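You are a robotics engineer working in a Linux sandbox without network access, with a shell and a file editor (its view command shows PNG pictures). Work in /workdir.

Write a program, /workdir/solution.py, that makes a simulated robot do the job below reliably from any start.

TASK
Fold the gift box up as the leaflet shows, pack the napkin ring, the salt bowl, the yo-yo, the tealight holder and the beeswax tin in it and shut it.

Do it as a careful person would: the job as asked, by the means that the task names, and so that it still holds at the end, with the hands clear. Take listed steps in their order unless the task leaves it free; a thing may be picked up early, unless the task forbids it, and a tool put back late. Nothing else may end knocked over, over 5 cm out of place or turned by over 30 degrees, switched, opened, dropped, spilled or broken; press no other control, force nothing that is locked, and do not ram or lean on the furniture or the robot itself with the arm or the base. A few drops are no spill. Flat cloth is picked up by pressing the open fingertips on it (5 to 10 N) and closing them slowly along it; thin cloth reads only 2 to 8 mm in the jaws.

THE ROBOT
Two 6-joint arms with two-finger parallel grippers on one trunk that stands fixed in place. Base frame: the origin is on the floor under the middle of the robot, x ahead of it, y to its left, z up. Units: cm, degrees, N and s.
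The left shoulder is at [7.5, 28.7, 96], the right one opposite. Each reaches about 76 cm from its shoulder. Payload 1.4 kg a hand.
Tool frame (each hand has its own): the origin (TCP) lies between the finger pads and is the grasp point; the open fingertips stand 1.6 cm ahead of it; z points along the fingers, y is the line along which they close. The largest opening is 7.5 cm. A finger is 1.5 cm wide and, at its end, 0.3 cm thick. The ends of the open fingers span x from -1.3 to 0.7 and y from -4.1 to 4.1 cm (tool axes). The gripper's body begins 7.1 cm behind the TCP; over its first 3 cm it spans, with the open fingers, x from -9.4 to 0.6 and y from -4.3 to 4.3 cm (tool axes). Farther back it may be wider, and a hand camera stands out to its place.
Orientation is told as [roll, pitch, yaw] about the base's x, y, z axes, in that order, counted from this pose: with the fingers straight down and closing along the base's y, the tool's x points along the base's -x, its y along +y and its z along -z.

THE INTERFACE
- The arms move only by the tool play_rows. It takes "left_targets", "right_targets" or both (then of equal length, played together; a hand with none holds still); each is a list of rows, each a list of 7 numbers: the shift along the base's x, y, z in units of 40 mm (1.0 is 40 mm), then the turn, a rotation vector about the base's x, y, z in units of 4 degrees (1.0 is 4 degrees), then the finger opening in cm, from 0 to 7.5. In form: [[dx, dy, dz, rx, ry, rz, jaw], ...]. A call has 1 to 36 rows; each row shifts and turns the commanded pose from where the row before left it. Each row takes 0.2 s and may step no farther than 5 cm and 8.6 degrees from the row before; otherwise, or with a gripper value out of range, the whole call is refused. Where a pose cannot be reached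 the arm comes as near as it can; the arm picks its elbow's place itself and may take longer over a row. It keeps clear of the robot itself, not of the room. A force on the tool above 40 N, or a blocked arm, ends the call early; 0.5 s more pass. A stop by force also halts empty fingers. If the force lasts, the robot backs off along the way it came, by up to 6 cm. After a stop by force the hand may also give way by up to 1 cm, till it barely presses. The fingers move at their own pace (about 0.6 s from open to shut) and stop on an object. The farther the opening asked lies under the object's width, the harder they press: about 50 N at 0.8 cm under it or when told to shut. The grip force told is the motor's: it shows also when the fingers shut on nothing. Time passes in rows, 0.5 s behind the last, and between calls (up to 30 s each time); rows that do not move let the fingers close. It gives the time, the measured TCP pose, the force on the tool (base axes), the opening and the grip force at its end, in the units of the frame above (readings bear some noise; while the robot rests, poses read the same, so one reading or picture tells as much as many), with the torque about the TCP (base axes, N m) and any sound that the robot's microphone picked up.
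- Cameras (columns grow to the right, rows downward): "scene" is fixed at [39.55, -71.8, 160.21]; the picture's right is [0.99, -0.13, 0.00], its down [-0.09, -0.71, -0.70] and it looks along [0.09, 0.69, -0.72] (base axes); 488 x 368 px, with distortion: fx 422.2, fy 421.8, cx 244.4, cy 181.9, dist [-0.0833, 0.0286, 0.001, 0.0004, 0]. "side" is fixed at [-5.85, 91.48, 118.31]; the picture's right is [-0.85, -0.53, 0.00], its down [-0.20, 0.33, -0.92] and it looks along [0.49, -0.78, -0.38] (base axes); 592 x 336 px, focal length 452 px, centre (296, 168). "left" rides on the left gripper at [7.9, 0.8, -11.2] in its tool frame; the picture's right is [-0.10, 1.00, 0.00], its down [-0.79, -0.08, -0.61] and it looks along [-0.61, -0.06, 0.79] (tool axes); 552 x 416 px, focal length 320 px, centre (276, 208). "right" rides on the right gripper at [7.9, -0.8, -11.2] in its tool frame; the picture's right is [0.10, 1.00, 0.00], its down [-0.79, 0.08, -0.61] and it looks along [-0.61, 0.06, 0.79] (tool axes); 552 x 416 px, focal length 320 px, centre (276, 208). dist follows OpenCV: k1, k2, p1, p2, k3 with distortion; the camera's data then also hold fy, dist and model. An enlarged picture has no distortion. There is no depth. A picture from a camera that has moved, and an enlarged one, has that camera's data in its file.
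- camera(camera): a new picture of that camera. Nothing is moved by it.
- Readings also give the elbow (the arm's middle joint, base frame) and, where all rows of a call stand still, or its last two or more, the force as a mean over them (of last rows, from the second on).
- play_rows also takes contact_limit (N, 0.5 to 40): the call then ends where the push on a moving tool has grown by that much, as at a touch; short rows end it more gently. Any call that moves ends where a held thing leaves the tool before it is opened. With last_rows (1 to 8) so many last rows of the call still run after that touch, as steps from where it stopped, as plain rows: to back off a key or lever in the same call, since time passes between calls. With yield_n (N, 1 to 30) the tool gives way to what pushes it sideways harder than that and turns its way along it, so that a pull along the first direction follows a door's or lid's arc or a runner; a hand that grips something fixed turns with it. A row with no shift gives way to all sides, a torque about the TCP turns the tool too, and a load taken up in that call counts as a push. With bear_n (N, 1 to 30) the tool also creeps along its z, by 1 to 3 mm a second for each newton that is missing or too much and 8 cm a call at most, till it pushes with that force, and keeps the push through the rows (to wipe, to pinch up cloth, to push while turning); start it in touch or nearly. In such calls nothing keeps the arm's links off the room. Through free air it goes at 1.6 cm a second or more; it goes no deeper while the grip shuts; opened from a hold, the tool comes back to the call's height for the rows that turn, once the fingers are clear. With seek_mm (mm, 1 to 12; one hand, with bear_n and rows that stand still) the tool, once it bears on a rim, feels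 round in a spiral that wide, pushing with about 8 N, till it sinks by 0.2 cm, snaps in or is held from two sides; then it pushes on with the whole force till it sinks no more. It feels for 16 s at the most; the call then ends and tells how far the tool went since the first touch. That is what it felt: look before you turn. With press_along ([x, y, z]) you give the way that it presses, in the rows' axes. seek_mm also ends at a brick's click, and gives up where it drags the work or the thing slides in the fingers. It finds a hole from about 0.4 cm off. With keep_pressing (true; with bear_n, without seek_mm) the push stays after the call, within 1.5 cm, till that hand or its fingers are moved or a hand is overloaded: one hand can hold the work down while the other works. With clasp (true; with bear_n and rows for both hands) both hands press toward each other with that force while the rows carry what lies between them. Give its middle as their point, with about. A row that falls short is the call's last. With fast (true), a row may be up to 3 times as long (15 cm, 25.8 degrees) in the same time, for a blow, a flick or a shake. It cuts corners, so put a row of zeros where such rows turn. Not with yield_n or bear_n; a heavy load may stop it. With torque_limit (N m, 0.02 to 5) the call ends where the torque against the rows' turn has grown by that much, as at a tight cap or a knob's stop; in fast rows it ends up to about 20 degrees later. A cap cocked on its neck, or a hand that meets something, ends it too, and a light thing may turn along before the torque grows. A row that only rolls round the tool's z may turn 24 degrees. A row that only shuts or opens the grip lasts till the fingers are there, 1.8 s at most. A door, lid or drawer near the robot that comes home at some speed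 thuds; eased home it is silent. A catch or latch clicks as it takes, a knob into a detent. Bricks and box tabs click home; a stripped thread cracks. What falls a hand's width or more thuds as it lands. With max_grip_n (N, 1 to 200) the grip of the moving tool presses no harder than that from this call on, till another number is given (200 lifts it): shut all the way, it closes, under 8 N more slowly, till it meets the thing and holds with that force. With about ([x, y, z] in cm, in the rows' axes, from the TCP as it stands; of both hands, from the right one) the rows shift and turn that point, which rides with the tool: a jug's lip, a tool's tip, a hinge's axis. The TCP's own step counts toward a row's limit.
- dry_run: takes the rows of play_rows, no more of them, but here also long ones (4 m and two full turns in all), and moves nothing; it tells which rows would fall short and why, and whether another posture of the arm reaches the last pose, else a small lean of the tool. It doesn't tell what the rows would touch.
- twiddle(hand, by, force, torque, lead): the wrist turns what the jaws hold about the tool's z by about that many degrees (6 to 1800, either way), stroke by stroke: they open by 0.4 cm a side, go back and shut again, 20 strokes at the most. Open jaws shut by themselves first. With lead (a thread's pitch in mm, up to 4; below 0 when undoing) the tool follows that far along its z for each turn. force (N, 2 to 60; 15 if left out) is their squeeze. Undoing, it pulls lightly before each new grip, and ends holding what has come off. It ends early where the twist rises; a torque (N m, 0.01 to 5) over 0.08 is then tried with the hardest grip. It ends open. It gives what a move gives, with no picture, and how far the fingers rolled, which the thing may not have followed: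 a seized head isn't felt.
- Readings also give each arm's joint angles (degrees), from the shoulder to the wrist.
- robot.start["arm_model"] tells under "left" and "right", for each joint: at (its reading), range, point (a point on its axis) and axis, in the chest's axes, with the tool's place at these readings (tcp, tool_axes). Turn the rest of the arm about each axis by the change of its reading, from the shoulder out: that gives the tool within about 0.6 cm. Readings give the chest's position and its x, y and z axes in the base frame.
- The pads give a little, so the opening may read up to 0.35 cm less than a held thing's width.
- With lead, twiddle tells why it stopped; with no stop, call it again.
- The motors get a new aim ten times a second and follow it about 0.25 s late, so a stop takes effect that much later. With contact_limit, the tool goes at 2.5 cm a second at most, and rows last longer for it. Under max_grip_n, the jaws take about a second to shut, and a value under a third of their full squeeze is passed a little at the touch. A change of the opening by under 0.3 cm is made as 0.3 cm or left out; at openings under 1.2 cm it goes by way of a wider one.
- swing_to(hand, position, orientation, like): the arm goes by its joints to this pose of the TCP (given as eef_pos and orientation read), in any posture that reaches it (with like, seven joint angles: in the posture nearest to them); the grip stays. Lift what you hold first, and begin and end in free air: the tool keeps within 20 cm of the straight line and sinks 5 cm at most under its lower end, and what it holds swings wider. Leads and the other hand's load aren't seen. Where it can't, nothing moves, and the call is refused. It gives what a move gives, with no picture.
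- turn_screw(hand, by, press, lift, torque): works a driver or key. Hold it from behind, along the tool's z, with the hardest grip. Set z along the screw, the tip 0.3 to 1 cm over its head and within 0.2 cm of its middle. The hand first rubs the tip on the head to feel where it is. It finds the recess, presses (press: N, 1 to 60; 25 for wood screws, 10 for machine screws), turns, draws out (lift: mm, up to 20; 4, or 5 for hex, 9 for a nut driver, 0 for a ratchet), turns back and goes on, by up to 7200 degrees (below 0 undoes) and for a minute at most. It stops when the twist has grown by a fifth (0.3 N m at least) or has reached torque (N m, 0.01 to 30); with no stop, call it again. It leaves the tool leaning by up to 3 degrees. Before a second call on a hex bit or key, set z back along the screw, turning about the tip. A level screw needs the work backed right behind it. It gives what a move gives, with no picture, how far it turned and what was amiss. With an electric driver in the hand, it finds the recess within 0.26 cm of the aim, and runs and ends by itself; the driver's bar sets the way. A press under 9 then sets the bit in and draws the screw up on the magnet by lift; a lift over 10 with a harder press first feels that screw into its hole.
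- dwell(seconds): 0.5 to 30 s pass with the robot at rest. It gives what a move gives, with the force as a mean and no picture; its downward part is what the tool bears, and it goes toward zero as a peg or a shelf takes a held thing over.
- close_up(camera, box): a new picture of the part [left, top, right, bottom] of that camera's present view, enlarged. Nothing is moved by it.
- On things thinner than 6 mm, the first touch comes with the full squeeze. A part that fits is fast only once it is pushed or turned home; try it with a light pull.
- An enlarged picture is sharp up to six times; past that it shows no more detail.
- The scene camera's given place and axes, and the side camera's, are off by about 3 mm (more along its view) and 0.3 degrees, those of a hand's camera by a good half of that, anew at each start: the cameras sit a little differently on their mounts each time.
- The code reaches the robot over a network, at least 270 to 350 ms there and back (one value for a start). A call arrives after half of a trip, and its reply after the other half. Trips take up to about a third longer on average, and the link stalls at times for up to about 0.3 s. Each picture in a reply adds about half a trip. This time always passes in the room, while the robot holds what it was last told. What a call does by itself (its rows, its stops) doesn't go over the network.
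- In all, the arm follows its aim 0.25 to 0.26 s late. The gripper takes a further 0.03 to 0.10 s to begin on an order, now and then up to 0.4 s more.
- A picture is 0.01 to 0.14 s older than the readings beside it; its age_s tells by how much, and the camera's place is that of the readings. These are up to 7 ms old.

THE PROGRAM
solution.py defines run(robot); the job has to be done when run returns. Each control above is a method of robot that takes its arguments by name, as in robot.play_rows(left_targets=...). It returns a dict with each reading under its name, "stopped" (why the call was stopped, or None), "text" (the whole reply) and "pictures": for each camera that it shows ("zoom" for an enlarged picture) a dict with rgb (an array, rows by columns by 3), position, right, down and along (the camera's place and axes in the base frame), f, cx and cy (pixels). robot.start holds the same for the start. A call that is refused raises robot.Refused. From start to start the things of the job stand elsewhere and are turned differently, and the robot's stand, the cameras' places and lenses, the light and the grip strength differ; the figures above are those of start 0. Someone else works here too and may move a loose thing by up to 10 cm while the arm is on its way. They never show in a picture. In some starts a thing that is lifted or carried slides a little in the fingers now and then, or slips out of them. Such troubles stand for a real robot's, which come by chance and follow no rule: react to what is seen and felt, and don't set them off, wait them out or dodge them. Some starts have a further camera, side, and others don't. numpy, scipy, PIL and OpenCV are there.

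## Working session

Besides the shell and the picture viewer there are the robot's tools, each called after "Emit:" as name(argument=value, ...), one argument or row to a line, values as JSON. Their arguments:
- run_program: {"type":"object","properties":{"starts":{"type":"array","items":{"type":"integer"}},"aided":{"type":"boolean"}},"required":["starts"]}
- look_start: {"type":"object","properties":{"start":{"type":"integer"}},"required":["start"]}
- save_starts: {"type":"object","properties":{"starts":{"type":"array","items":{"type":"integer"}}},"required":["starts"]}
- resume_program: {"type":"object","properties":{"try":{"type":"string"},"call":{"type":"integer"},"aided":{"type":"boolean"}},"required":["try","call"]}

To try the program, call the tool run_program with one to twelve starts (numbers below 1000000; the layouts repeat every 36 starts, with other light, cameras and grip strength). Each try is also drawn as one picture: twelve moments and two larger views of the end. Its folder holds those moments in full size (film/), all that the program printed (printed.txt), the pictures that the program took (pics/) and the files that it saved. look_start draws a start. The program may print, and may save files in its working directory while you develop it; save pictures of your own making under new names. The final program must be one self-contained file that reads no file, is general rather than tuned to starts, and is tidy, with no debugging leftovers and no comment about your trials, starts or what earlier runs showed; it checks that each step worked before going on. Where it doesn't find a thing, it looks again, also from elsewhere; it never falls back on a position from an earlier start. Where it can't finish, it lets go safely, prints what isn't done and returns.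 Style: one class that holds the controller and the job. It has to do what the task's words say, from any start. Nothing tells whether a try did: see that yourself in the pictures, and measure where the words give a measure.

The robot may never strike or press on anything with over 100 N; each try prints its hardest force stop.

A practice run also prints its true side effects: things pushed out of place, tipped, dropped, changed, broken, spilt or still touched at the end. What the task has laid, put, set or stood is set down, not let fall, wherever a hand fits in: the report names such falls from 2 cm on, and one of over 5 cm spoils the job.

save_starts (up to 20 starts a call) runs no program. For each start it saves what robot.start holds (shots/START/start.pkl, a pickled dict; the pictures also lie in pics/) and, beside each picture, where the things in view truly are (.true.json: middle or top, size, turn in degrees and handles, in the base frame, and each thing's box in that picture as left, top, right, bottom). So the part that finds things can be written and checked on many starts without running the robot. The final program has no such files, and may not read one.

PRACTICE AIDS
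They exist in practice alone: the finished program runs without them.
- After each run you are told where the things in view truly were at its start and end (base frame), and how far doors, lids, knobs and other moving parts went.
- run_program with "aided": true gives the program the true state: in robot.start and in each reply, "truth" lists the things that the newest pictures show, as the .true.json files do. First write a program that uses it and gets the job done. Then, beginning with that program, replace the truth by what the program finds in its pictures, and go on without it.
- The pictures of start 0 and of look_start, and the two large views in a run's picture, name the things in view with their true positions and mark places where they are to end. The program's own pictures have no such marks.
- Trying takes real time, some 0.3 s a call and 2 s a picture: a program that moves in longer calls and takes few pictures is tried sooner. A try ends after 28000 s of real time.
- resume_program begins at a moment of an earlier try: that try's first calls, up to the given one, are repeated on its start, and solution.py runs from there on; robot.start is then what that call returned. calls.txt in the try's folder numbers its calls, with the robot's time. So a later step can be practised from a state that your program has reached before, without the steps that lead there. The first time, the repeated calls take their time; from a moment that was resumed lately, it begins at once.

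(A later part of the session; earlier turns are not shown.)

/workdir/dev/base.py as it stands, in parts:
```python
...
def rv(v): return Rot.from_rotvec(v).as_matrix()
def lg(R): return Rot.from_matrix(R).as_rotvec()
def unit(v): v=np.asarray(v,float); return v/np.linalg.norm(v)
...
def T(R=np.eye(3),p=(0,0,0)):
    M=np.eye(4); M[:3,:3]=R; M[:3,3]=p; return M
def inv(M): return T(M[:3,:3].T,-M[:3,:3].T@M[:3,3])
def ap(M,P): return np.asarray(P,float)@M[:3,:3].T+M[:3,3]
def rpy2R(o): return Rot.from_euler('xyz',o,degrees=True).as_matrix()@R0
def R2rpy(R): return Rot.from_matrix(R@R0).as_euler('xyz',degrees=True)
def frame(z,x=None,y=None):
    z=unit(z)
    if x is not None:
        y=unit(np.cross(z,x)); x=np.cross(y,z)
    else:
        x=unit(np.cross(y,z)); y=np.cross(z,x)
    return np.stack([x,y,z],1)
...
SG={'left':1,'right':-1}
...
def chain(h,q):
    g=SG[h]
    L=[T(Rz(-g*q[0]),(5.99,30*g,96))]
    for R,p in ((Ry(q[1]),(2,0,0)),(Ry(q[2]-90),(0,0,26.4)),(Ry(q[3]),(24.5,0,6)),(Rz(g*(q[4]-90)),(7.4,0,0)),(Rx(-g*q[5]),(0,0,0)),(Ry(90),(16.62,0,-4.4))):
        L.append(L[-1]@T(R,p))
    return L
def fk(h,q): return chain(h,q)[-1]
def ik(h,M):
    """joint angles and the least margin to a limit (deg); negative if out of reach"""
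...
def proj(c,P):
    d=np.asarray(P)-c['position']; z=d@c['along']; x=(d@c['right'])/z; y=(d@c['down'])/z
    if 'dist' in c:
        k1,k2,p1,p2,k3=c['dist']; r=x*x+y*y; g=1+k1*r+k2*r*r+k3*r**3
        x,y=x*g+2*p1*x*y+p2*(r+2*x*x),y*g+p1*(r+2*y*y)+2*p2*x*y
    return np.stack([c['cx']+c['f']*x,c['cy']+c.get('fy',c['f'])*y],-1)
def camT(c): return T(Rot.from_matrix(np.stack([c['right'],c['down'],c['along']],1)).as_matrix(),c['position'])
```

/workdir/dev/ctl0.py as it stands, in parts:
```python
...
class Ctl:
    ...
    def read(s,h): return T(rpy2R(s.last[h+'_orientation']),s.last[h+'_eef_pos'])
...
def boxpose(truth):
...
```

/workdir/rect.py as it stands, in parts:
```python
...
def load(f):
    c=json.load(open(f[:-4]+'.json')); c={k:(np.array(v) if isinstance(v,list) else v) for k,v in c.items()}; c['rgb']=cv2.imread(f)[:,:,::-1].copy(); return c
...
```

View /workdir/pics/m.png

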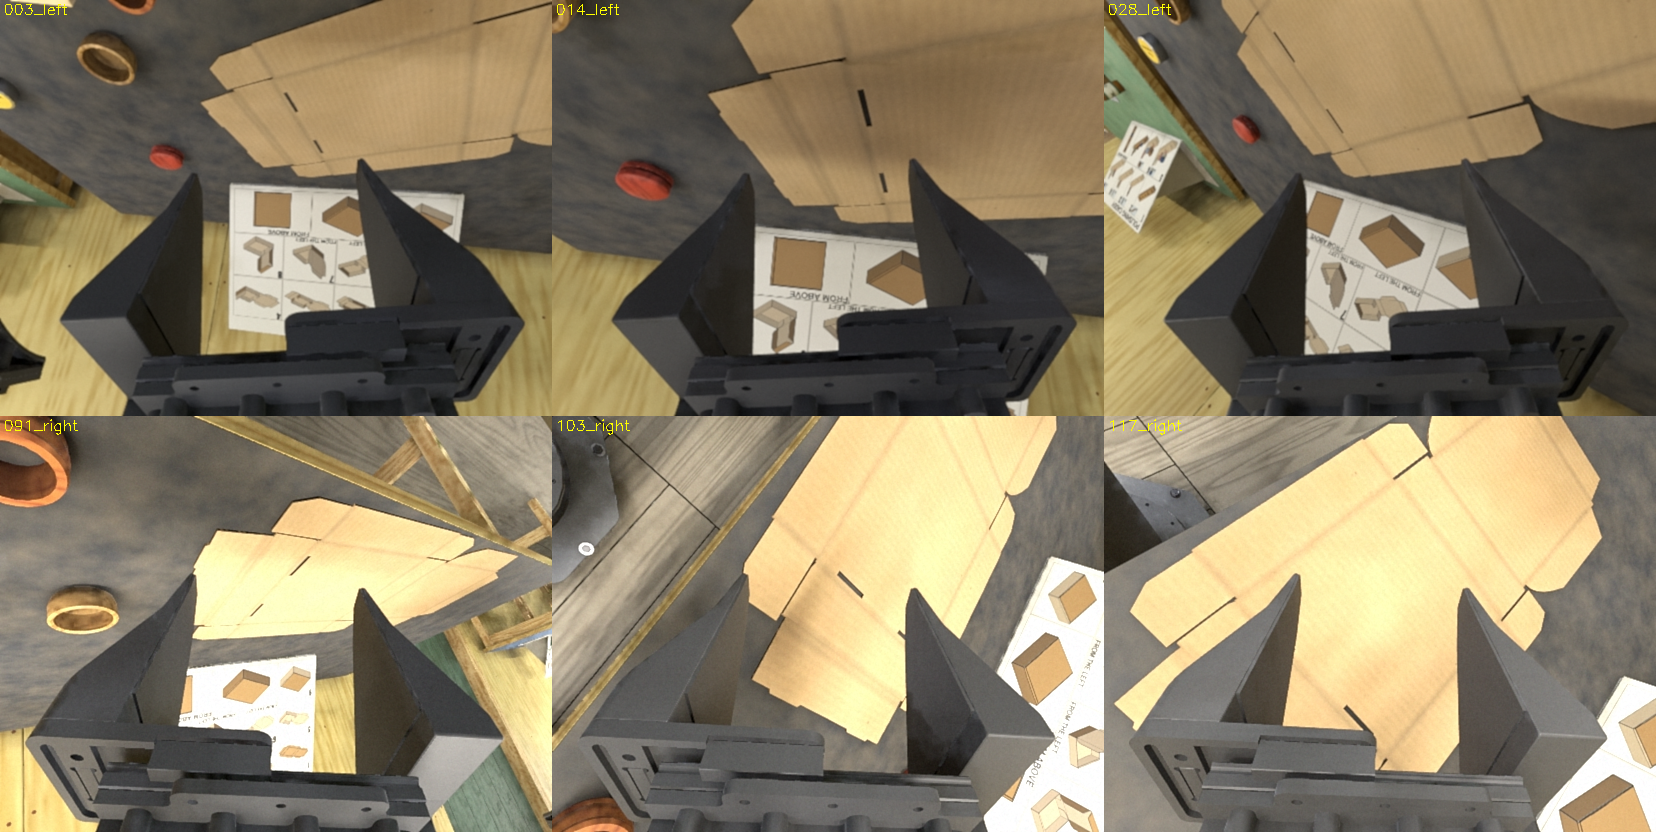

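```bash
cd /workdir; cat > dev/vis0.py <<'E'
from scipy.ndimage import map_coordinates, gaussian_filter
HALF=np.array([(3.3,-19.8),(3.5,-20.15),(6.5,-20.15),(6.7,-19.8),(8.6,-19.8),(8.85,-15.25),(8.85,-14.6),(9.28,-14.6),(9.28,-9.95),(9.15,-9.65),(9.15,-9.33),(9.45,-9.33),(9.45,-15.2),(12.8,-15.2),(13.85,-13.2),(13.85,-9.33),(14.07,-9.33),(14.07,9.33),(13.85,9.33),(13.85,13.0),(12.85,15.0),(9.45,15.0),(9.45,9.33),(9.15,9.33),(9.15,14.55),(8.75,14.55),(8.75,15.15),(10,15.6),(11.2,16.7),(12.8,19.7),(12.8,30.7),(8.75,32.3),(8.75,32.9),(8.2,32.9),(7.05,37.0)])
SLOT=np.array([(3.2,-9.1),(3.2,-8.6),(6.8,-8.6),(6.8,-9.1)])
def outline(half=None,slot=None,step=0.5,counts=None):
    half=HALF if half is None else half; slot=SLOT if slot is None else slot
    P=[];D=[]
    ref=(np.vstack([HALF,HALF[::-1]*(-1,1)]),SLOT,SLOT[::-1]*(-1,1))
    for poly,p0 in zip((np.vstack([half,half[::-1]*(-1,1)]),slot,slot[::-1]*(-1,1)),ref):
        for a,b,a0,b0 in zip(poly,np.roll(poly,-1,0),p0,np.roll(p0,-1,0)):
            L=np.linalg.norm(b0-a0); n=int(round(L/step))
            if L<0.45: continue
            for t in (np.arange(n)+0.5)/n: P.append([*(a+t*(b-a)),0.3]); D.append([*unit(b-a),0])
    return np.array(P),np.array(D)
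def handmask(h,uv):
    u=uv[:,0] if h=='left' else 552-uv[:,0]; v=uv[:,1]
    top=np.interp(u,[45,52,120,165,186,210,213,275,280,350,352,372,400,490,535,540],[420,310,250,200,162,162,340,340,300,298,146,146,190,258,310,420])
    return (v<top)&(uv[:,0]>3)&(uv[:,0]<549)&(v>3)&(v<412)
def pin(C,P,c):
    p=ap(inv(C),P); return p[:,:2]/np.maximum(p[:,2:],1)*c['f']+(c['cx'],c['cy'])
def edges(g,uv,n,R):
    t=np.arange(-R-1,R+1.01,0.5); X=uv[:,None]+t[None,:,None]*n[:,None]-0.5
    v=map_coordinates(g,[X[...,1],X[...,0]],order=1,mode='nearest'); d=v[:,:-2]-v[:,2:]; t=t[1:-1]
    k=1+np.argmax((d*(1-0.4*np.abs(t)/R))[:,1:-1],1); i=np.arange(len(k)); a,b,c=d[i,k-1],d[i,k],d[i,k+1]
    return t[k]+0.5*np.clip(0.5*(a-c)/np.minimum(a-2*b+c,-1e-6),-1,1),b
def nudge(C,x): return C@T(rv(np.radians(x[3:6])),x[:3])
def fitcam(c,h,C0,radii=(30,20,12,6,3,2)):
    P,D=outline(); rgb=c['rgb'].astype(float); g=gaussian_filter(rgb[...,0]*0.7+rgb[...,1]*0.3,0.7); x=np.zeros(6)
    for R in radii:
        C=nudge(C0,x); uv=pin(C,P,c); t=pin(C,P+0.01*D,c)-uv; t/=np.linalg.norm(t,axis=1)[:,None]; n=np.stack([-t[:,1],t[:,0]],1)
        off,st=edges(g,uv,n,R); m=uv+off[:,None]*n; ok=handmask(h,uv)&handmask(h,m)&(st>10)
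        f=lambda x: np.r_[np.sum((pin(nudge(C0,x),P[ok],c)-m[ok])*n[ok],1),x/[1,1,1,3,3,3]*R/4]
        sol=least_squares(f,x,loss='cauchy',f_scale=R/6); x=sol.x
    r=sol.fun[:-6]; cov=np.linalg.inv(sol.jac.T@sol.jac)
    return nudge(C0,x),dict(ok=ok,m=m,n=n,r=r,sd=np.sqrt(np.diag(cov)),vis=handmask(h,uv).sum(),inl=(abs(r)<0.7).sum())
E
cat > dev/a1.py <<'E'
exec(open('dev/base.py').read()); exec(open('dev/vis0.py').read())
out=[]
for run in ('006_start7','006_start1'):
    B,log=pickle.load(open(f'runs/{run}/log.pkl','rb'))
    for l in log:
        h=l['h'];c=l['c'];C0=inv(B)@camT(c); C,i=fitcam(c,h,C0)
        Mr=T(rpy2R(l['st'][h+'_orientation']),l['st'][h+'_eef_pos']); Mt=B@C@inv(camT(c))@Mr
        out.append(dict(run=run,h=h,q=np.array(l['st'][h+'_joint angles'])[J],Mr=Mr,Mt=Mt,C=C,i=i,c=c,B=B))
        if len(out)%3==0: print(h[0],out[-1]['q'],Mt[:3,3]-Mr[:3,3],np.degrees(lg(Mr[:3,:3].T@Mt[:3,:3])),i['inl'],i['vis'],'%.2f %.2f'%(np.median(abs(i['r'])),i['sd'][:3].max()))
pickle.dump(out,open('dev/cal1.pkl','wb'))
E
time python3 dev/a1.py
```

```text
l [-34.2  -5.4 134.9  54.9  50.1  35.1] [-0.44  0.44  0.25] [ 0.38 -1.55  0.05] 221 234 0.16 0.15
l [  4.1  10.5 116.1  51.4  64.3  16.3] [-0.38  0.08  0.2 ] [-0.6  -2.48 -0.63] 221 224 0.17 0.12
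l [ 35.5  51.2  58.2  54.7 100.1 -92.4] [-0.52 -0.13  0.45] [-1.61  1.19 -1.43] 143 151 0.17 0.22
l [ -4.6  29.5 106.6  44.   42.1 -64.4] [-0.51  0.49  0.06] [-1.92  0.38  0.17] 240 281 0.13 0.06
l [17.2 10.6 98.1 57.  75.5 20.5] [-0.33 -0.04  0.19] [-0.39 -2.46 -0.93] 224 236 0.17 0.28
l [-14.3  20.1 117.9  50.9  40.4  77.9] [-0.35  0.14  0.17] [ 1.28 -1.4   0.49] 153 165 0.20 0.22
l [ 44.7  -4.7 127.8  44.2 108.  -42.7] [-0.6  -0.23  0.43] [-2.43 -0.39 -2.09] 231 239 0.15 0.13
l [ -1.    5.6 129.6  23.2  61.8 -45.4] [-0.49  0.27  0.44] [-2.   -0.55 -0.36] 268 302 0.14 0.06
r [ 15.1  59.2  44.1  83.3  54.3 -60.9] [-0.42 -0.16  0.03] [0.86 1.5  4.41] 361 368 0.18 0.06
r [ 60.2  45.3  44.7  73.7 109.9 -29.4] [-0.43 -0.42 -0.53] [1.45 1.63 3.71] 219 222 0.13 0.19
r [44.4  8.8 91.6 63.8 87.3 46.1] [-0.19  0.08 -0.37] [ 1.98 -1.28  4.03] 297 306 0.16 0.20
r [ 60.1  40.4  86.2  63.2 134.2   9. ] [-0.22 -0.01 -0.29] [ 2.32 -0.29  4.12] 223 224 0.15 0.15
r [ 53.8  28.3  96.1  28.8 119.5  98. ] [ 0.1  -0.18 -0.24] [ 0.3  -1.99  3.41] 170 170 0.12 0.19
r [ 8.1 29.3 96.8 59.  52.9  9.2] [-0.07  0.06  0.02] [ 1.72 -0.29  4.4 ] 323 330 0.16 0.11
r [ 28.9  11.3 118.3  14.8  97.7 -80.5] [-0.62 -0.38 -0.33] [-0.07  0.91  3.91] 207 208 0.15 0.17
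r [56.7 40.  60.8 65.9 96.8 38.9] [-0.26 -0.05 -0.69] [ 2.3  -0.95  3.75] 231 240 0.15 0.09
l [ 35.   -8.8 125.3  45.1  85.4  52.6] [ 0.47  0.95 -0.9 ] [-3.25  0.79 -0.65] 239 257 0.20 0.10
l [26.4 21.3 85.5 61.6 65.8 89.7] [ 0.33  0.54 -0.93] [-3.25 -1.27 -1.68] 197 200 0.20 0.47
l [ 59.1  20.1  93.5  76.2 112.   33.2] [ 0.91  0.93 -0.35] [-2.85  1.35  0.42] 236 263 0.16 0.20
l [-26.7  46.2  90.8  76.5  41.6  52.8] [ 0.78 -0.54  0.11] [-2.02  0.68 -2.43] 201 202 0.19 0.14
l [ 60.4   3.3 107.4  78.7 116.1 -11.2] [ 0.82  0.88 -0.25] [-1.16  2.83  0.38] 246 250 0.18 0.22
l [ 10.9  20.7  82.3  72.1  67.5 109.2] [ 0.04  0.26 -0.74] [-2.32 -1.9  -1.46] 196 200 0.20 0.38
l [-34.8  11.1 122.1  54.7  49.  100.3] [ 0.48 -0.88 -0.47] [-2.19 -0.74 -2.21] 217 230 0.14 0.17
l [ 23.8   9.  117.3  46.1 109.9  12.9] [ 0.28  0.46 -0.23] [-1.37  2.38  0.62] 152 169 0.15 0.14
r [34.3 59.  64.4 50.8 40.4 66.1] [-0.36  0.16 -0.38] [-0.62 -1.66  0.65] 255 271 0.18 0.07
r [ 65.3  25.8  83.3  70.  117.3  90.2] [-0.49  0.89 -0.26] [-1.9  -1.01  2.78] 174 188 0.16 0.23
r [ 57.5  16.   97.6  47.4 108.1  68.5] [-0.3   0.68 -0.1 ] [-1.37 -1.66  2.54] 220 248 0.16 0.14
r [ 65.3  42.6  71.2  34.8 116.4  77.8] [-0.58  0.56 -0.09] [-1.49 -1.05  2.22] 173 198 0.16 0.24
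r [ 55.6  14.3 134.   -4.7 106.9 -69.7] [-0.42  0.15  0.41] [1.88 0.09 2.29] 214 221 0.15 0.09
r [35.6 18.8 96.9 57.1 74.7 -0.6] [-0.2   0.53 -0.11] [ 1.09 -1.91  1.45] 329 335 0.14 0.15
r [ 23.1  14.3 131.1  -7.2  69.2 -41.9] [-0.3   0.09  0.55] [ 1.77 -0.88  1.17] 387 408 0.13 0.05
r [ 68.   55.2  46.   67.4 126.6   8.7] [-0.75  0.72 -0.5 ] [ 0.87 -1.61  2.91] 235 266 0.21 0.10
real	0m4.865s
user	0m4.299s
sys	0m0.322s
```

```bash
cd /workdir; cat > dev/a2.py <<'E'
exec(open('dev/base.py').read()); exec(open('dev/vis0.py').read())
out=pickle.load(open('dev/cal1.pkl','rb'))
from scipy.sparse import lil_matrix
# refine the outline by alternating
H=HALF.copy(); S=SLOT.copy(); n=H.size+S.size
x0=np.r_[H.ravel(),S.ravel()]
P0=outline()[0]
dP=np.stack([outline((x0+e)[:H.size].reshape(-1,2),(x0+e)[H.size:].reshape(-1,2))[0]-P0 for e in np.eye(n)],-1)
x=np.zeros(n)
for it in range(3):
    A=np.eye(n)/0.15**2*0.2**2; b=-A@x
    P=P0+dP@x
    for o in out:
        i=o['i'];ok=i['ok']
        f=lambda y,P=P: np.sum((pin(nudge(o['C'],y),P[ok],o['c'])-i['m'][ok])*i['n'][ok],1)
        s=least_squares(f,np.zeros(6),loss='cauchy',f_scale=0.3); o['C']=nudge(o['C'],s.x); r=f(np.zeros(6)); w=1/(1+(r/0.3)**2)
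        Jc=np.stack([(f(e*1e-3)-r)/1e-3 for e in np.eye(6)],1); Jp=np.stack([(f(np.zeros(6),P+dP[...,k]*1e-3)-r)/1e-3 for k in range(n)],1)
        Jc*=np.sqrt(w)[:,None];Jp*=np.sqrt(w)[:,None];r=r*np.sqrt(w)
        o['W']=np.linalg.cholesky(Jc.T@Jc).T; o['med']=np.median(abs(r))
        Jp=Jp-Jc@np.linalg.lstsq(Jc,Jp,rcond=None)[0]
        A+=Jp.T@Jp/50;b-=Jp.T@r/50
    x+=np.linalg.solve(A,b); print(np.mean([o['med'] for o in out]))
print(np.round((x0+x).reshape(-1,2),2).tolist())
pickle.dump(out,open('dev/cal2.pkl','wb'))
E
python3 dev/a2.py
```

```text
0.1360203356941093
0.10368487650394564
0.1026046927755777
[[3.3, -19.83], [3.5, -20.12], [6.5, -20.12], [6.7, -19.83], [8.58, -19.82], [8.86, -15.25], [8.87, -14.6], [9.25, -14.6], [9.25, -9.95], [9.15, -9.65], [9.15, -9.33], [9.47, -9.33], [9.46, -15.21], [12.83, -15.21], [13.84, -13.19], [13.83, -9.33], [14.03, -9.33], [14.03, 9.33], [13.84, 9.33], [13.85, 13.02], [12.84, 15.04], [9.44, 15.05], [9.44, 9.33], [9.14, 9.33], [9.14, 14.55], [8.74, 14.55], [8.73, 15.18], [9.97, 15.64], [11.19, 16.83], [12.79, 19.66], [12.78, 30.66], [8.74, 32.24], [8.76, 32.91], [8.22, 32.92], [7.04, 36.97], [3.21, -9.09], [3.21, -8.68], [6.83, -8.68], [6.83, -9.09]]
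```

```bash
cd /workdir; python3 - <<'E'
import re
s=open('dev/vis0.py').read()
s=re.sub(r'HALF=np.array\(.*\n','HALF=np.array([(3.3,-19.83),(3.5,-20.12),(6.5,-20.12),(6.7,-19.83),(8.58,-19.83),(8.86,-15.25),(8.86,-14.6),(9.25,-14.6),(9.25,-9.95),(9.15,-9.65),(9.15,-9.33),(9.46,-9.33),(9.46,-15.21),(12.83,-15.21),(13.84,-13.19),(13.84,-9.33),(14.03,-9.33),(14.03,9.33),(13.84,9.33),(13.84,13.02),(12.84,15.04),(9.45,15.04),(9.45,9.33),(9.14,9.33),(9.14,14.55),(8.74,14.55),(8.74,15.18),(9.97,15.64),(11.19,16.83),(12.79,19.66),(12.79,30.66),(8.74,32.24),(8.74,32.91),(8.22,32.91),(7.04,36.97)])\n',s,1)
s=re.sub(r'SLOT=np.array\(.*\n','SLOT=np.array([(3.21,-9.09),(3.21,-8.68),(6.83,-8.68),(6.83,-9.09)])\n',s,1)
open('dev/vis0.py','w').write(s)
E
cat > dev/a3.py <<'E'
exec(open('dev/base.py').read()); exec(open('dev/vis0.py').read())
out=pickle.load(open('dev/cal2.pkl','rb'))
def grav(h,q):
    L=chain(h,q); g=SG[h]
    ax=[(0,0,-g),(0,1,0),(0,1,0),(0,1,0),(0,0,g),(-g,0,0)]
    ms=[(1,1.3,(0,0,13)),(2,0.85,(12,0,5)),(3,0.5,(6,0,5)),(4,0.4,(0,0,0)),(5,0.8,(6,0,0))]
    return np.array([sum(np.cross(ap(L[k],p)-L[j][:3,3],(0,0,-m*0.0981))@(L[j][:3,:3]@ax[j]) for k,m,p in ms if k>=j) for j in range(6)])
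def model(h,q,x,tau):
    return nudge(np.eye(4),x[6:12]*0)@T(p=(6,30*SG[h],96))@nudge(np.eye(4),x[6:12])@T(p=(-6,-30*SG[h],-96))@nudge(fk(h,q+x[:6]+x[18:24]*tau+x[24:30]*np.tanh(tau/0.05)),x[12:18])
for run in ('006_start7','006_start1'):
  for h in SG:
    D=[o for o in out if o['run']==run and o['h']==h]
    for o in D: o['q']=ik(h,o['Mr'])[0]; o['tau']=grav(h,o['q']); o['X']=inv(o['Mr'])@camT(o['c'])
    for name,idx in (('off',[*range(6)]),('off+g',[*range(6),19,20,21,22]),('off+tool',[*range(6),*range(12,18)]),('off+tool+g',[*range(6),*range(12,18),19,20,21,22]),('+bl',[*range(6),*range(12,18),19,20,21,22,27,28]),('+base',[*range(18),19,20,21,22,27,28])):
        def f(y):
            x=np.zeros(30);x[idx]=y;r=[]
            for o in D:
                E=inv(o['B']@o['C'])@model(h,o['q'],x,o['tau'])@o['X']; r.append(o['W']@np.r_[E[:3,3],np.degrees(lg(E[:3,:3]))]/np.sqrt(o['i']['inl']))
            return np.r_[np.ravel(r),y*0.3]
        s=least_squares(f,np.zeros(len(idx)))
        print(run,h,name,'rms px %.2f'%np.sqrt(np.sum(s.fun[:-len(idx)]**2)/len(D)),s.x)
E
python3 dev/a3.py
```

```text
006_start7 left off rms px 2.52 [ 0.33 -0.22  0.12 -1.05  0.68  1.73]
006_start7 left off+g rms px 1.51 [ 0.31 -3.59  1.49 -2.26  0.63  1.74  0.19  0.11  0.6   2.09]
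006_start7 left off+tool rms px 1.37 [ 0.4   0.49  0.52 -2.09  0.76  0.88  0.33 -0.19 -0.98 -0.16 -0.25 -0.86]
006_start7 left off+tool+g rms px 0.88 [ 0.42 -1.59  0.74 -3.26  0.77  0.9   0.23 -0.2  -0.95 -0.26 -0.11 -0.88  0.11  0.28 -0.24 -0.11]
006_start7 left +bl rms px 0.85 [ 0.42 -1.74  0.93 -3.14  0.79  0.89  0.24 -0.18 -0.89 -0.2  -0.14 -0.87  0.12  0.23 -0.06 -0.48 -0.05  0.14]
006_start7 left +base rms px 0.53 [ 0.14 -0.24  0.33 -2.    0.81  0.9  -0.84  0.01 -0.39  0.07 -1.22 -0.14  0.15 -0.13 -0.38 -0.08  0.02 -0.9   0.08 -0.02  0.5   0.3   0.02  0.13]
006_start7 right off rms px 2.25 [ 0.02  0.75 -0.62  0.95  1.35  4.17]
006_start7 right off+g rms px 1.74 [ 0.06 -0.73  0.33  0.35  1.43  4.29  0.11 -0.14  1.16  0.16]
006_start7 right off+tool rms px 2.02 [ 0.12  1.3  -0.93  0.92  1.38  2.14 -0.01  0.23 -0.38  0.28 -0.22  2.13]
006_start7 right off+tool+g rms px 1.62 [ 0.08 -0.55  0.04  0.35  1.39  2.19 -0.    0.31  0.    0.44 -0.24  2.17  0.11 -0.09  1.12  0.14]
006_start7 right +bl rms px 1.53 [ 0.18 -0.42 -0.54  0.9   1.5   2.24 -0.    0.31 -0.04  0.48 -0.24  2.21  0.11 -0.02  1.14 -1.33 -0.52  0.32]
006_start7 right +base rms px 0.51 [ 0.27  0.82 -0.24 -0.24  0.92  2.47  0.21 -0.25 -0.35  0.08 -1.89  0.27 -0.1   0.29 -0.21  0.16 -0.13  2.44  0.05  0.17  0.17  0.77  0.19  0.09]
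006_start1 left off rms px 4.58 [-0.64  1.85 -2.63  3.35  0.66 -0.2 ]
006_start1 left off+g rms px 3.02 [-0.28  5.15 -3.38  3.3   0.89  0.26 -0.26  0.03 -0.01 -3.76]
006_start1 left off+tool rms px 3.75 [-0.56  0.15 -1.61  3.39  0.52 -0.17 -0.6   0.05  0.91 -0.1   0.71  0.16]
006_start1 left off+tool+g rms px 2.67 [-0.26  3.21 -2.3   3.1   0.8   0.06 -0.46  0.03  0.46  0.03  0.55 -0.06 -0.18 -0.    0.32 -3.07]
006_start1 left +bl rms px 2.44 [-0.12  3.18 -2.09  3.33  0.97  0.11 -0.44  0.09  0.61  0.1   0.5  -0.12 -0.2  -0.08  0.54 -6.76  0.02  0.88]
006_start1 left +base rms px 0.42 [ 0.29 -0.19  1.11  2.64  0.58  0.51  1.59  0.03 -0.42  0.01 -1.25 -0.29 -0.19 -0.04  0.1   0.07  0.04 -0.5   0.07 -0.05  0.7   0.25  0.04  0.22]
006_start1 right off rms px 1.98 [ 0.52 -0.14  0.94 -2.2   0.6   2.41]
006_start1 right off+g rms px 1.21 [ 0.49 -2.03  1.36 -2.59  0.54  2.3   0.11  0.07  0.26  1.53]
006_start1 right off+tool rms px 1.33 [ 0.55  0.63 -0.05 -1.7   0.65  1.15  0.28 -0.04 -0.49 -0.12 -0.45  1.16]
006_start1 right off+tool+g rms px 1.01 [ 0.48 -0.9   0.68 -2.27  0.56  1.13  0.21  0.03 -0.3   0.03 -0.3   1.12  0.07  0.06 -0.01  0.68]
006_start1 right +bl rms px 0.97 [ 0.5  -0.97  0.79 -2.74  0.6   1.13  0.2   0.03 -0.31  0.   -0.3   1.12  0.08  0.05 -0.04 -0.04  0.42  0.16]
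006_start1 right +base rms px 0.59 [ 0.06  1.01 -0.15 -2.87  0.4   1.12 -0.89 -0.08  0.23  0.01 -1.11  0.06  0.04  0.02 -0.   -0.06  0.    1.12  0.02  0.06  0.23  0.68  0.24  0.1 ]<stdin>:3: DeprecationWarning: 'count' is passed as positional argument
<stdin>:4: DeprecationWarning: 'count' is passed as positional argument
```

```bash
cd /workdir; cat > dev/a4.py <<'E'
exec(open('dev/a3.py').read().split('def model')[0])
def model(h,q,x,tau):
    dq=x[:6]+x[18:24]*tau+x[24:30]*np.tanh(tau/0.05)+x[36:42]*(q-[20,30,90,50,90,0])/50
    M=fk(h,q+dq)
    M=T(p=(6,30*SG[h],96))@nudge(np.eye(4),x[6:12])@T(p=(-6,-30*SG[h],-96))@nudge(M,x[12:18])
    M[:3,:3]=rv(np.radians(x[30:33]))@M[:3,:3]
    return M
b=[*range(9),12,13,14,15,16]
for run in ('006_start7','006_start1'):
  for h in SG:
    D=[o for o in out if o['run']==run and o['h']==h]
    for o in D: o['q']=ik(h,o['Mr'])[0]; o['tau']=grav(h,o['q']); o['X']=inv(o['Mr'])@camT(o['c'])
    for name,idx in (('b',b),('b+g',b+[19,20,21,22]),('b+g+br',b+[19,20,21,22,9,10,11]),('b+g+wr',b+[19,20,21,22,30,31,32]),('b+g+sc',b+[19,20,21,22,*range(36,42)]),('all',b+[19,20,21,22,9,10,11,30,31,32,27,28,*range(36,42)])):
        def f(y):
            x=np.zeros(42);x[idx]=y;r=[]
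            for o in D:
                E=inv(o['B']@o['C'])@model(h,o['q'],x,o['tau'])@o['X']; r.append(o['W']@np.r_[E[:3,3],np.degrees(lg(E[:3,:3]))]/np.sqrt(o['i']['inl']))
            return np.r_[np.ravel(r),y*0.15]
        s=least_squares(f,np.zeros(len(idx)))
        print(run[-1],h[0],name,'%.2f'%np.sqrt(np.sum(s.fun[:-len(idx)]**2)/len(D)),s.x if name in('all','b+g+wr') else '')
E
python3 dev/a4.py
```

```text
7 l b 1.11 
7 l b+g 0.78 
7 l b+g+br 0.56 
7 l b+g+wr 0.52 [ 0.61 -0.59  0.24 -2.53  0.89  1.47 -0.46  0.13  0.24  0.15 -0.06 -0.53 -0.07  0.09  0.06  0.16  0.11  0.71 -0.08 -0.64  0.61]
7 l b+g+sc 0.74 
7 l all 0.44 [ 0.3   0.45  0.03 -2.47  1.04  1.38 -0.77  0.13 -0.08  0.17 -0.09 -0.4  -0.01  0.03  0.03  0.09  0.37  1.73  0.01 -1.11 -0.3  -0.22  0.11  0.69  0.02  0.11 -0.08  0.28  0.01 -0.06  0.45  0.02]
7 r b 1.76 
7 r b+g 1.42 
7 r b+g+br 0.53 
7 r b+g+wr 1.06 [ 0.41 -0.93  0.07  0.76  0.45  5.27  0.64 -0.2  -0.27 -0.16  0.07 -0.26  0.34  0.04  0.09  0.11  0.33  0.89 -0.34 -1.62  0.48]
7 r b+g+sc 1.39 
7 r all 0.48 [ 0.28  0.58 -0.3  -0.21  0.94  4.93  0.08 -0.29 -0.33 -0.09  0.09 -0.21  0.11 -0.16  0.1   0.13  0.16  0.89  0.03 -1.98  0.28  0.05  0.04  0.06  0.16  0.07 -0.14 -0.64 -0.16 -0.13 -0.01 -0.04]
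1 l b 1.03 
1 l b+g 0.77 
1 l b+g+br 0.48 
1 l b+g+wr 0.62 [ 0.51 -0.94  1.34  3.03  0.45  0.96  1.88  0.03 -0.29 -0.2   0.04 -0.07  0.09  0.07  0.06 -0.08  0.63  0.87  0.04 -0.74 -0.08]
1 l b+g+sc 0.65 
1 l all 0.39 [ 0.31  0.44  1.77  2.3   0.64  0.93  1.66  0.01 -0.3  -0.2  -0.02  0.08  0.03  0.05 -0.02 -0.11  0.98  1.17  0.12 -1.16 -0.31 -0.21 -0.08  0.11  0.03  0.21  0.06  0.35 -0.13  0.17  0.31 -0.01]
1 r b 0.94 
1 r b+g 0.83 
1 r b+g+br 0.61 
1 r b+g+wr 0.74 [ 0.19  0.82 -0.26 -2.41  0.39  2.13 -0.59 -0.04  0.6   0.06 -0.04 -0.13  0.06  0.01  0.02  0.09  0.1   1.    0.06 -0.75 -0.19]
1 r b+g+sc 0.80 
1 r all 0.54 [ 0.07  1.52 -0.21 -3.4   0.5   2.15 -0.95 -0.13  0.19  0.02 -0.04  0.05 -0.05  0.06 -0.01  0.11 -0.03 -1.42  0.18 -1.53  0.07  0.08  0.38 -0.09  0.6   0.06  0.04  0.06 -0.15 -0.34 -0.87 -0.01]
```

```bash
cd /workdir; cat > dev/cal0.py <<'E'
def grav(h,q):
    L=chain(h,q); g=SG[h]
    ax=[(0,0,-g),(0,1,0),(0,1,0),(0,1,0),(0,0,g),(-g,0,0)]
    ms=[(1,1.3,(0,0,13)),(2,0.85,(12,0,5)),(3,0.5,(6,0,5)),(4,0.4,(0,0,0)),(5,0.8,(6,0,0))]
    P=[(k,m*0.0981,ap(L[k],p)) for k,m,p in ms]; out=np.zeros(6)
    for j in range(1,5):
        a=L[j][:3,:3]@ax[j]; d=sum(m*(p-L[j][:3,3]) for k,m,p in P if k>=j); out[j]=d[0]*a[1]-d[1]*a[0]
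    return out
def calfk(h,q,x):
    dq=x[:6].copy(); dq[1:5]+=x[17:21]*grav(h,q)[1:5]; o=np.array((6,30*SG[h],96))
    return T(p=o)@nudge(np.eye(4),x[6:12])@T(p=-o)@nudge(fk(h,q+dq),np.r_[x[12:17],0])
PRIOR=np.array([0,0,0,0,0,0, 0,0,0, 0,-1.2,0, 0,0,0,0,0, 0.06,0.03,0.45,0.7])
PSD=np.array([0.6,1,1,2.5,1.5,3, 1,0.5,0.5, 0.2,0.6,0.2, 0.17,0.17,0.25,0.17,0.17, 0.04,0.1,0.3,0.5])
E
cat > dev/a5.py <<'E'
for f in ('base','vis0','cal0'): exec(open(f'dev/{f}.py').read())
out=pickle.load(open('dev/cal2.pkl','rb')); CAL={}
for run in ('006_start7','006_start1'):
  for h in SG:
    D=[o for o in out if o['run']==run and o['h']==h]
    for o in D: o['q']=ik(h,o['Mr'])[0];  o['X']=inv(o['Mr'])@camT(o['c'])
    def f(x):
        r=[]
        for o in D:
            E=inv(o['B']@o['C'])@calfk(h,o['q'],x)@o['X']; r.append(o['W']@np.r_[E[:3,3],np.degrees(lg(E[:3,:3]))]/np.sqrt(o['i']['inl']))
        return np.r_[np.ravel(r)/0.25,(x-PRIOR)/PSD]
    s=least_squares(f,PRIOR); print(run,h,np.sqrt(np.sum(s.fun[:-21]**2)/len(D))*0.25,s.x)
    CAL.setdefault(int(run[-1]),{})[h]=np.round(s.x,3).tolist()
open('dev/calvals.py','w').write('CAL='+repr(CAL)+'\n')
E
python3 dev/a5.py
cat > dev/ctl1.py <<'E'
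HANDS=('left','right')
LOG=open('log.txt','w')
def say(*a): print(*a,file=LOG,flush=True)
def lerp(A,B,t): return T(rv(lg(B[:3,:3]@A[:3,:3].T)*t)@A[:3,:3],A[:3,3]+t*(B[:3,3]-A[:3,3]))
SHORT={'left front ear':'LFE','right front ear':'RFE','left back ear':'LBE','right back ear':'RBE','left side':'LS','right side':'RS','front wall':'FW','wall top':'WT','inner wall':'IW','back wall':'BW','lid':'LID','left lid wing':'LW','right lid wing':'RW','lid flap':'FL'}
class Ctl:
    def __init__(s,robot,cal):
        s.r=robot; s.last=robot.start; s.jaw={h:s.last[h+'_gripper_width'] for h in HANDS}
        s.cal={h:np.array(cal[h]) for h in HANDS}
        s.cmd={h:s.read(h) for h in HANDS}; s.B=boxpose(robot.start['truth']); s.aim={h:s.true(h) for h in HANDS}
        s.cams={}
    def read(s,h): return T(rpy2R(s.last[h+'_orientation']),s.last[h+'_eef_pos'])
    def q(s,h): return np.array(s.last[h+'_joint angles'])[J]
    def true(s,h): return calfk(h,ik(h,s.read(h))[0],s.cal[h])
    def tocmd(s,h,W):
        M=W
        for i in range(3):
            E=calfk(h,ik(h,M)[0],s.cal[h]); M=T(W[:3,:3]@E[:3,:3].T@M[:3,:3],M[:3,3]+W[:3,3]-E[:3,3])
        return M
    def pose(s,R,p,tip=(0,0,1.6)): return s.B@T(R,np.array(p)-R@tip)
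    def swing(s,h,W):
        M=s.tocmd(h,W); q,m=ik(h,M)
        s.last=s.r.swing_to(hand=h,position=M[:3,3].tolist(),orientation=R2rpy(M[:3,:3]).tolist(),like=np.insert(q,2,0).tolist()); s.cmd[h]=M; s.aim[h]=W
    def go(s,left=None,right=None,step=2,deg=6,hold=0,jaw={},**kw):
        W={h:(w if isinstance(w,list) else [w]) for h,w in (('left',left),('right',right)) if w is not None}
        s.jaw.update(jaw); rows={h:[] for h in W}
        for k in range(max(map(len,W.values()))):
            G={h:W[h][min(k,len(W[h])-1)] for h in W}
            n=int(np.ceil(max(max(np.linalg.norm(G[h][:3,3]-s.aim[h][:3,3])/step,np.degrees(np.linalg.norm(lg(G[h][:3,:3]@s.aim[h][:3,:3].T)))/deg,1e-3) for h in W)))
            for h in W:
                for i in range(n):
                    M=s.tocmd(h,lerp(s.aim[h],G[h],(i+1)/n)); q,m=ik(h,M)
                    if m<0: say('LIMIT',h,q,m); raise RuntimeError('limit')
                    rows[h].append([*((M[:3,3]-s.cmd[h][:3,3])/4),*(np.degrees(lg(M[:3,:3]@s.cmd[h][:3,:3].T))/4),s.jaw[h]]); s.cmd[h]=M
                s.aim[h]=G[h]
        for h in W: rows[h]+=[[0]*6+[s.jaw[h]]]*hold
        for i in range(0,len(rows[h]),36):
            s.last=s.r.play_rows(**{h+'_targets':np.array(rows[h][i:i+36]).tolist() for h in W},**kw)
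            if s.last['stopped']: say('STOPPED',s.last['stopped'])
            for k in s.last:
                if 'sound' in k or 'heard' in k or 'short' in k: say('   ',k,s.last[k])
    def state(s,tag='',hs=HANDS,tip=(0,0,1.6)):
        tr=s.last['truth']; b=[t for t in tr if t['name']=='gift box'][0]; Bi=inv(s.B)
        say(tag,'t%.0f'%s.last['time_s'],'box',ap(Bi,b['centre']).round(1),b['yaw'],b['tilt'],' '.join('%s=%d'%(SHORT[t['name'][9:]],t['now']) for t in tr if abs(t.get('now',0))>=1),*[f"{h[0]}{ap(Bi@s.true(h),tip)} F{(Bi[:3,:3]@s.last[h+'_contact_force']).round(1)}" for h in hs])
    def pic(s,h):
        r=s.r.camera(camera=h); s.last={**s.last,'truth':r['truth']}; s.cams[h]=r['pictures'][h]; return r['pictures'][h]
    def zoom(s,cam,p,r):
        c=s.cams.get(cam) or s.r.start['pictures'].get(cam) or s.pic(cam); p=ap(s.B,p)
        u,v=proj(c,p); z=(p-c['position'])@c['along']; h,w=c['rgb'].shape[:2]; a=c['f']*r/z; b=a*w/h
        return s.r.close_up(camera=cam, box=[int(max(0,u-b)),int(max(0,v-a)),int(min(w,u+b)),int(min(h,v+a))])
E
cat > dev/e2.py <<'E'
def run(robot):
    s=Ctl(robot,CAL[7])
    Rr=frame((0.3,0.5,-1),x=(0,-1,0)); Rl=frame((0.4,-0.1,-1),x=(0,1,0))
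    s.swing('left',s.pose(Rl,(-16,5,10))); s.swing('right',s.pose(Rr,(2,-5,10)))
    s.go(left=s.pose(Rl,(-15.5,5,1)),right=s.pose(Rr,(2,-5,1)),jaw={'left':0,'right':0},hold=2); s.state('above')
    for z in (0.6,0.3,0,-0.3,-0.6,-1.0):
        s.go(left=s.pose(Rl,(-15.5,5,max(z,-0.3))),right=s.pose(Rr,(2,-5,z)),hold=2); s.state('z%.1f'%z)
    s.pic('left')
    for x in (-14.8,-14.4,-14,-13.6,-13.2):
        s.go(left=s.pose(Rl,(x,5,0)),hold=1); s.state('x%.1f'%x,['left'])
    for z in (0.3,0.6,1,1.5):
        s.go(left=s.pose(Rl,(x,5,z)),hold=1); s.state('z%.1f'%z,['left'])
    s.zoom('scene',(-5,0,3),15)
    for x in (-12,-10.5,-9.5,-8.5,-7.5,-6.5):
        s.go(left=s.pose(Rl,(x,5,3)),step=1); s.state('in %.1f'%x,['left'])
        s.go(left=s.pose(Rl,(-14.5,5,1)),step=1); s.state('  out',[])
    for t in (2,10,30): s.last=robot.dwell(seconds=t); s.state('wait',[])
    s.zoom('scene',(-5,0,3),15)
    say(s.last['text'])
E
cat > mk.sh <<'E'
#!/bin/bash
cd /workdir; cat dev/base.py dev/cal0.py dev/calvals.py <(sed -n '/^def boxpose/,$p' dev/ctl0.py) dev/ctl1.py "$@" > solution.py
E
chmod +x mk.sh; ./mk.sh dev/e2.py
```

```text
006_start7 left 0.5580940561635387 [ 0.28  0.16  0.15 -2.37  0.8   1.84 -0.89  0.05 -0.21  0.02 -1.32 -0.03  0.14 -0.06 -0.33 -0.11  0.03  0.06  0.04  0.52  0.98]
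006_start7 right 0.5349306485636826 [ 0.5   0.69 -0.4   0.05  0.96  4.94  0.21 -0.25 -0.43  0.09 -1.86  0.06 -0.11  0.09 -0.21  0.12 -0.11  0.05  0.18  0.25  1.1 ]
006_start1 left 0.4781979575323451 [ 0.49 -0.26  1.06  2.61  0.54  0.97  1.63  0.04 -0.43 -0.05 -1.26 -0.06 -0.19 -0.02  0.06  0.03  0.02  0.08 -0.03  0.72  1.32]
006_start1 right 0.6156132949537545 [ 0.06  1.09 -0.24 -2.63  0.37  2.23 -0.95 -0.08  0.23  0.02 -1.13  0.01  0.04 -0.06  0.02 -0.03  0.02  0.02  0.06  0.28  1.15]
```

Emit:
run_program(
  starts=[7],
  aided=true,
)

```text
start 7: the program crashed; ended at 0 s after 0 calls; force stops 0; side effects: none; picture: runs/007_start7/film.png
truly, at the start (base frame, cm): gift box middle [42.7, 7.7, 74.1], turned 23.0 degrees; napkin ring middle [27.1, -15.5, 75.2], turned 51.0 degrees; gift box inside top [42.7, 7.9, 74.3], turned 23.0 degrees; salt bowl middle [35.4, -21.7, 75.2], turned -157.0 degrees; yo-yo middle [56.1, -23.1, 75.2], turned 11.0 degrees; tealight holder middle [25.9, -23.5, 75.2], turned -94.0 degrees; beeswax tin middle [42.2, -41.3, 75.0], turned 75.0 degrees; gift box left side middle [32.1, 3.1, 74.1], turned to 0.0 degrees (shut 90.0, open 0.0); gift box left front ear middle [37.0, -8.1, 74.1], turned to -0.0 degrees (shut 90.0, open 0.0); gift box left back ear middle [27.3, 14.2, 74.1], turned to 0.0 degrees (shut 90.0, open 0.0); gift box front wall middle [47.6, -3.4, 74.1], turned to -0.0 degrees (shut 90.0, open 0.0); gift box back wall middle [37.9, 18.8, 74.1], turned to -0.0 degrees (shut 90.0, open 0.0); gift box wall top middle [48.7, -6.0, 74.1], turned to -0.0 degrees (shut 90.0, open 0.0); gift box inner wall middle [49.8, -8.5, 74.1], turned to 0.0 degrees (shut 90.0, open 0.0); gift box left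 lid wing middle [23.5, 25.6, 74.1], turned to 0.0 degrees (shut 90.0, open 0.0); gift box right side middle [53.4, 12.3, 74.1], turned to 0.0 degrees (shut 90.0, open 0.0)
truly, at the end (base frame, cm): gift box middle [42.7, 7.7, 74.1], turned 23.0 degrees; napkin ring middle [27.1, -15.5, 75.2], turned 51.0 degrees; gift box inside top [42.7, 7.9, 74.3], turned 23.0 degrees; salt bowl middle [35.4, -21.7, 75.2], turned -157.0 degrees; yo-yo middle [56.1, -23.1, 75.2], turned 11.0 degrees; tealight holder middle [25.9, -23.5, 75.2], turned -94.0 degrees; beeswax tin middle [42.2, -41.3, 75.0], turned 75.0 degrees; gift box left side middle [32.1, 3.1, 74.1], turned to 0.0 degrees (shut 90.0, open 0.0); gift box left front ear middle [37.0, -8.1, 74.1], turned to -0.0 degrees (shut 90.0, open 0.0); gift box left back ear middle [27.3, 14.2, 74.1], turned to 0.0 degrees (shut 90.0, open 0.0); gift box front wall middle [47.6, -3.4, 74.1], turned to -0.0 degrees (shut 90.0, open 0.0); gift box back wall middle [37.9, 18.8, 74.1], turned to -0.0 degrees (shut 90.0, open 0.0); gift box wall top middle [48.7, -6.0, 74.1], turned to -0.0 degrees (shut 90.0, open 0.0); gift box inner wall middle [49.8, -8.5, 74.1], turned to 0.0 degrees (shut 90.0, open 0.0); gift box left lid wing middle [23.5, 25.6, 74.1], turned to 0.0 degrees (shut 90.0, open 0.0); gift box right side middle [53.4, 12.3, 74.1], turned to 0.0 degrees (shut 90.0, open 0.0)
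truly, parts that move: gift box left side turns from 90 (shut) to 0 (open) degrees: 0 at the start, 0 to 0 on the way, 0 at the end; gift box left front ear turns from 90 (shut) to 0 (open) degrees: -0 at the start, -0 to -0 on the way, -0 at the end; gift box left back ear turns from 90 (shut) to 0 (open) degrees: 0 at the start, 0 to 0 on the way, 0 at the end; gift box front wall turns from 90 (shut) to 0 (open) degrees: -0 at the start, -0 to -0 on the way, -0 at the end; gift box back wall turns from 90 (shut) to 0 (open) degrees: -0 at the start, -0 to -0 on the way, -0 at the end; gift box wall top turns from 90 (shut) to 0 (open) degrees: -0 at the start, -0 to -0 on the way, -0 at the end; gift box inner wall turns from 90 (shut) to 0 (open) degrees: 0 at the start, 0 to 0 on the way, 0 at the end; gift box left lid wing turns from 90 (shut) to 0 (open) degrees: 0 at the start, 0 to 0 on the way, 0 at the end
Traceback (most recent call last):
  File "solution.py", line 135, in run
    s=Ctl(robot,CAL[7])
  File "solution.py", line 93, in __init__
    s.cmd={h:s.read(h) for h in HANDS}; s.B=boxpose(robot.start['truth']); s.aim={h:s.true(h) for h in HANDS}
                                                                                    ~~~~~~^^^
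  File "solution.py", line 97, in true
    def true(s,h): return calfk(h,ik(h,s.read(h))[0],s.cal[h])
                          ~~~~~^^^^^^^^^^^^^^^^^^^^^^^^^^^^^^^
  File "solution.py", line 67, in calfk
    return T(p=o)@nudge(np.eye(4),x[6:12])@T(p=-o)@nudge(fk(h,q+dq),np.r_[x[12:17],0])
                  ^^^^^
NameError: name 'nudge' is not defined
```

```bash
cd /workdir; d=$(ls -d runs/* | tail -1); cut -c1-200 $d/log.txt | grep -v -e joint -e elbow -e chest
```

```text
(no output)
```

```bash
cd /workdir; grep '^def nudge' dev/vis0.py >> dev/base.py; cat > mock.py <<'E'
"""Kinematic stand-in: checks that solution.py runs and stays within the joint limits."""
import sys,os,json,glob,pickle,runpy
exec(open('/workdir/dev/base.py').read())
class Mock:
    class Refused(Exception): pass
    def __init__(s,n):
        s.start=pickle.load(open(f'/workdir/shots/{n}/start.pkl','rb')); d={}
        for f in glob.glob(f'/workdir/shots/{n}/pics/*.true.json'):
            for t in json.load(open(f))['things']: d[t['name']]=t
        s.start['truth']=list(d.values()); s.st=dict(s.start); s.n=0
    def out(s): s.n+=1; return dict(s.st)
    def swing_to(s,hand,position,orientation,like=None):
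        q,m=ik(hand,T(rpy2R(orientation),position))
        if m<0: raise s.Refused(f'swing {hand} {q} {m}')
        s.st[hand+'_eef_pos']=position; s.st[hand+'_orientation']=orientation; return s.out()
    def play_rows(s,**k):
        for h in SG:
            for r in k.get(h+'_targets',[]):
                r=np.array(r); assert np.linalg.norm(r[:3])<=1.25 and np.linalg.norm(r[3:6])<=2.15,r
                s.st[h+'_eef_pos']=(s.st[h+'_eef_pos']+r[:3]*4).tolist(); s.st[h+'_orientation']=R2rpy(rv(np.radians(r[3:6]*4))@rpy2R(s.st[h+'_orientation'])).tolist(); s.st[h+'_gripper_width']=r[6]
        return s.out()
    def __getattr__(s,a): return lambda **k: s.out()
os.makedirs('/tmp/mock',exist_ok=True); os.chdir('/tmp/mock')
m=Mock(int(sys.argv[1]))
try: runpy.run_path('/workdir/solution.py')['run'](m); print('mock ok',m.n,'calls')
except Exception:
    import traceback; print(''.join(traceback.format_exc().splitlines(True)[-9:])); os.system('tail -2 log.txt')
E
./mk.sh dev/e2.py; python3 mock.py 7; cat > lg.sh <<'E'
#!/bin/bash
cd /workdir; d=$(ls -d runs/* | tail -1); echo $d; cut -c1-220 $d/log.txt | grep -v -e "joint angles" -e elbow -e chest
E
chmod +x lg.sh
```

```text
mock ok 36 calls
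```

Emit:
run_program(
  starts=[7],
  aided=true,
)

```text
start 7: the program ran to its end; ended at 97 s after 36 calls; force stops 0; side effects: gift box is still touched; picture: runs/008_start7/film.png
truly, at the start (base frame, cm): gift box middle [42.7, 7.7, 74.1], turned 23.0 degrees; napkin ring middle [27.1, -15.5, 75.2], turned 51.0 degrees; gift box inside top [42.7, 7.9, 74.3], turned 23.0 degrees; salt bowl middle [35.4, -21.7, 75.2], turned -157.0 degrees; yo-yo middle [56.1, -23.1, 75.2], turned 11.0 degrees; tealight holder middle [25.9, -23.5, 75.2], turned -94.0 degrees; beeswax tin middle [42.2, -41.3, 75.0], turned 75.0 degrees; gift box left side middle [32.1, 3.1, 74.1], turned to 0.0 degrees (shut 90.0, open 0.0); gift box left front ear middle [37.0, -8.1, 74.1], turned to -0.0 degrees (shut 90.0, open 0.0); gift box left back ear middle [27.3, 14.2, 74.1], turned to 0.0 degrees (shut 90.0, open 0.0); gift box front wall middle [47.6, -3.4, 74.1], turned to -0.0 degrees (shut 90.0, open 0.0); gift box back wall middle [37.9, 18.8, 74.1], turned to -0.0 degrees (shut 90.0, open 0.0); gift box wall top middle [48.7, -6.0, 74.1], turned to -0.0 degrees (shut 90.0, open 0.0); gift box inner wall middle [49.8, -8.5, 74.1], turned to 0.0 degrees (shut 90.0, open 0.0); gift box left lid wing middle [23.5, 25.6, 74.1], turned to 0.0 degrees (shut 90.0, open 0.0); gift box right side middle [53.4, 12.3, 74.1], turned to 0.0 degrees (shut 90.0, open 0.0)
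truly, at the end (base frame, cm): gift box middle [43.0, 7.9, 74.1], turned 24.0 degrees; napkin ring middle [27.1, -15.5, 75.2], turned 51.0 degrees; gift box inside top [43.0, 8.1, 74.3], turned 24.0 degrees; salt bowl middle [35.4, -21.7, 75.2], turned -157.0 degrees; yo-yo middle [56.1, -23.1, 75.2], turned 11.0 degrees; tealight holder middle [25.9, -23.5, 75.2], turned -94.0 degrees; beeswax tin middle [42.2, -41.3, 75.0], turned 75.0 degrees; gift box front wall middle [47.9, -3.2, 74.2], turned to 0.0 degrees (shut 90.0, open 0.0); gift box left side middle [32.4, 3.3, 74.1], turned to -0.0 degrees (shut 90.0, open 0.0); gift box left back ear middle [27.6, 14.3, 74.2], turned to 0.0 degrees (shut 90.0, open 0.0); gift box wall top middle [49.0, -5.7, 74.2], turned to -0.0 degrees (shut 90.0, open 0.0); gift box right side middle [53.7, 12.6, 74.2], turned to 0.0 degrees (shut 90.0, open 0.0); gift box right front ear middle [58.6, 1.4, 74.2], turned to -0.0 degrees (shut 90.0, open 0.0); gift box inner wall middle [50.1, -8.2, 74.2], turned to -0.0 degrees (shut 90.0, open 0.0); gift box left front ear middle [37.3, -8.0, 74.2], turned to 0.0 degrees (shut 90.0, open 0.0); gift box back wall middle [38.2, 19.0, 74.1], turned to -0.0 degrees (shut 90.0, open 0.0)
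truly, parts that move: gift box left side turns from 90 (shut) to 0 (open) degrees: 0 at the start, 0 to 0 on the way, -0 at the end; gift box left front ear turns from 90 (shut) to 0 (open) degrees: -0 at the start, -0 to -0 on the way, 0 at the end; gift box left back ear turns from 90 (shut) to 0 (open) degrees: 0 at the start, 0 to 0 on the way, 0 at the end; gift box front wall turns from 90 (shut) to 0 (open) degrees: -0 at the start, -0 to -0 on the way, 0 at the end; gift box back wall turns from 90 (shut) to 0 (open) degrees: -0 at the start, -0 to -0 on the way, -0 at the end; gift box wall top turns from 90 (shut) to 0 (open) degrees: -0 at the start, -0 to -0 on the way, -0 at the end; gift box inner wall turns from 90 (shut) to 0 (open) degrees: 0 at the start, 0 to 0 on the way, -0 at the end; gift box left lid wing turns from 90 (shut) to 0 (open) degrees: 0 at the start, 0 to 0 on the way, 0 at the end
```

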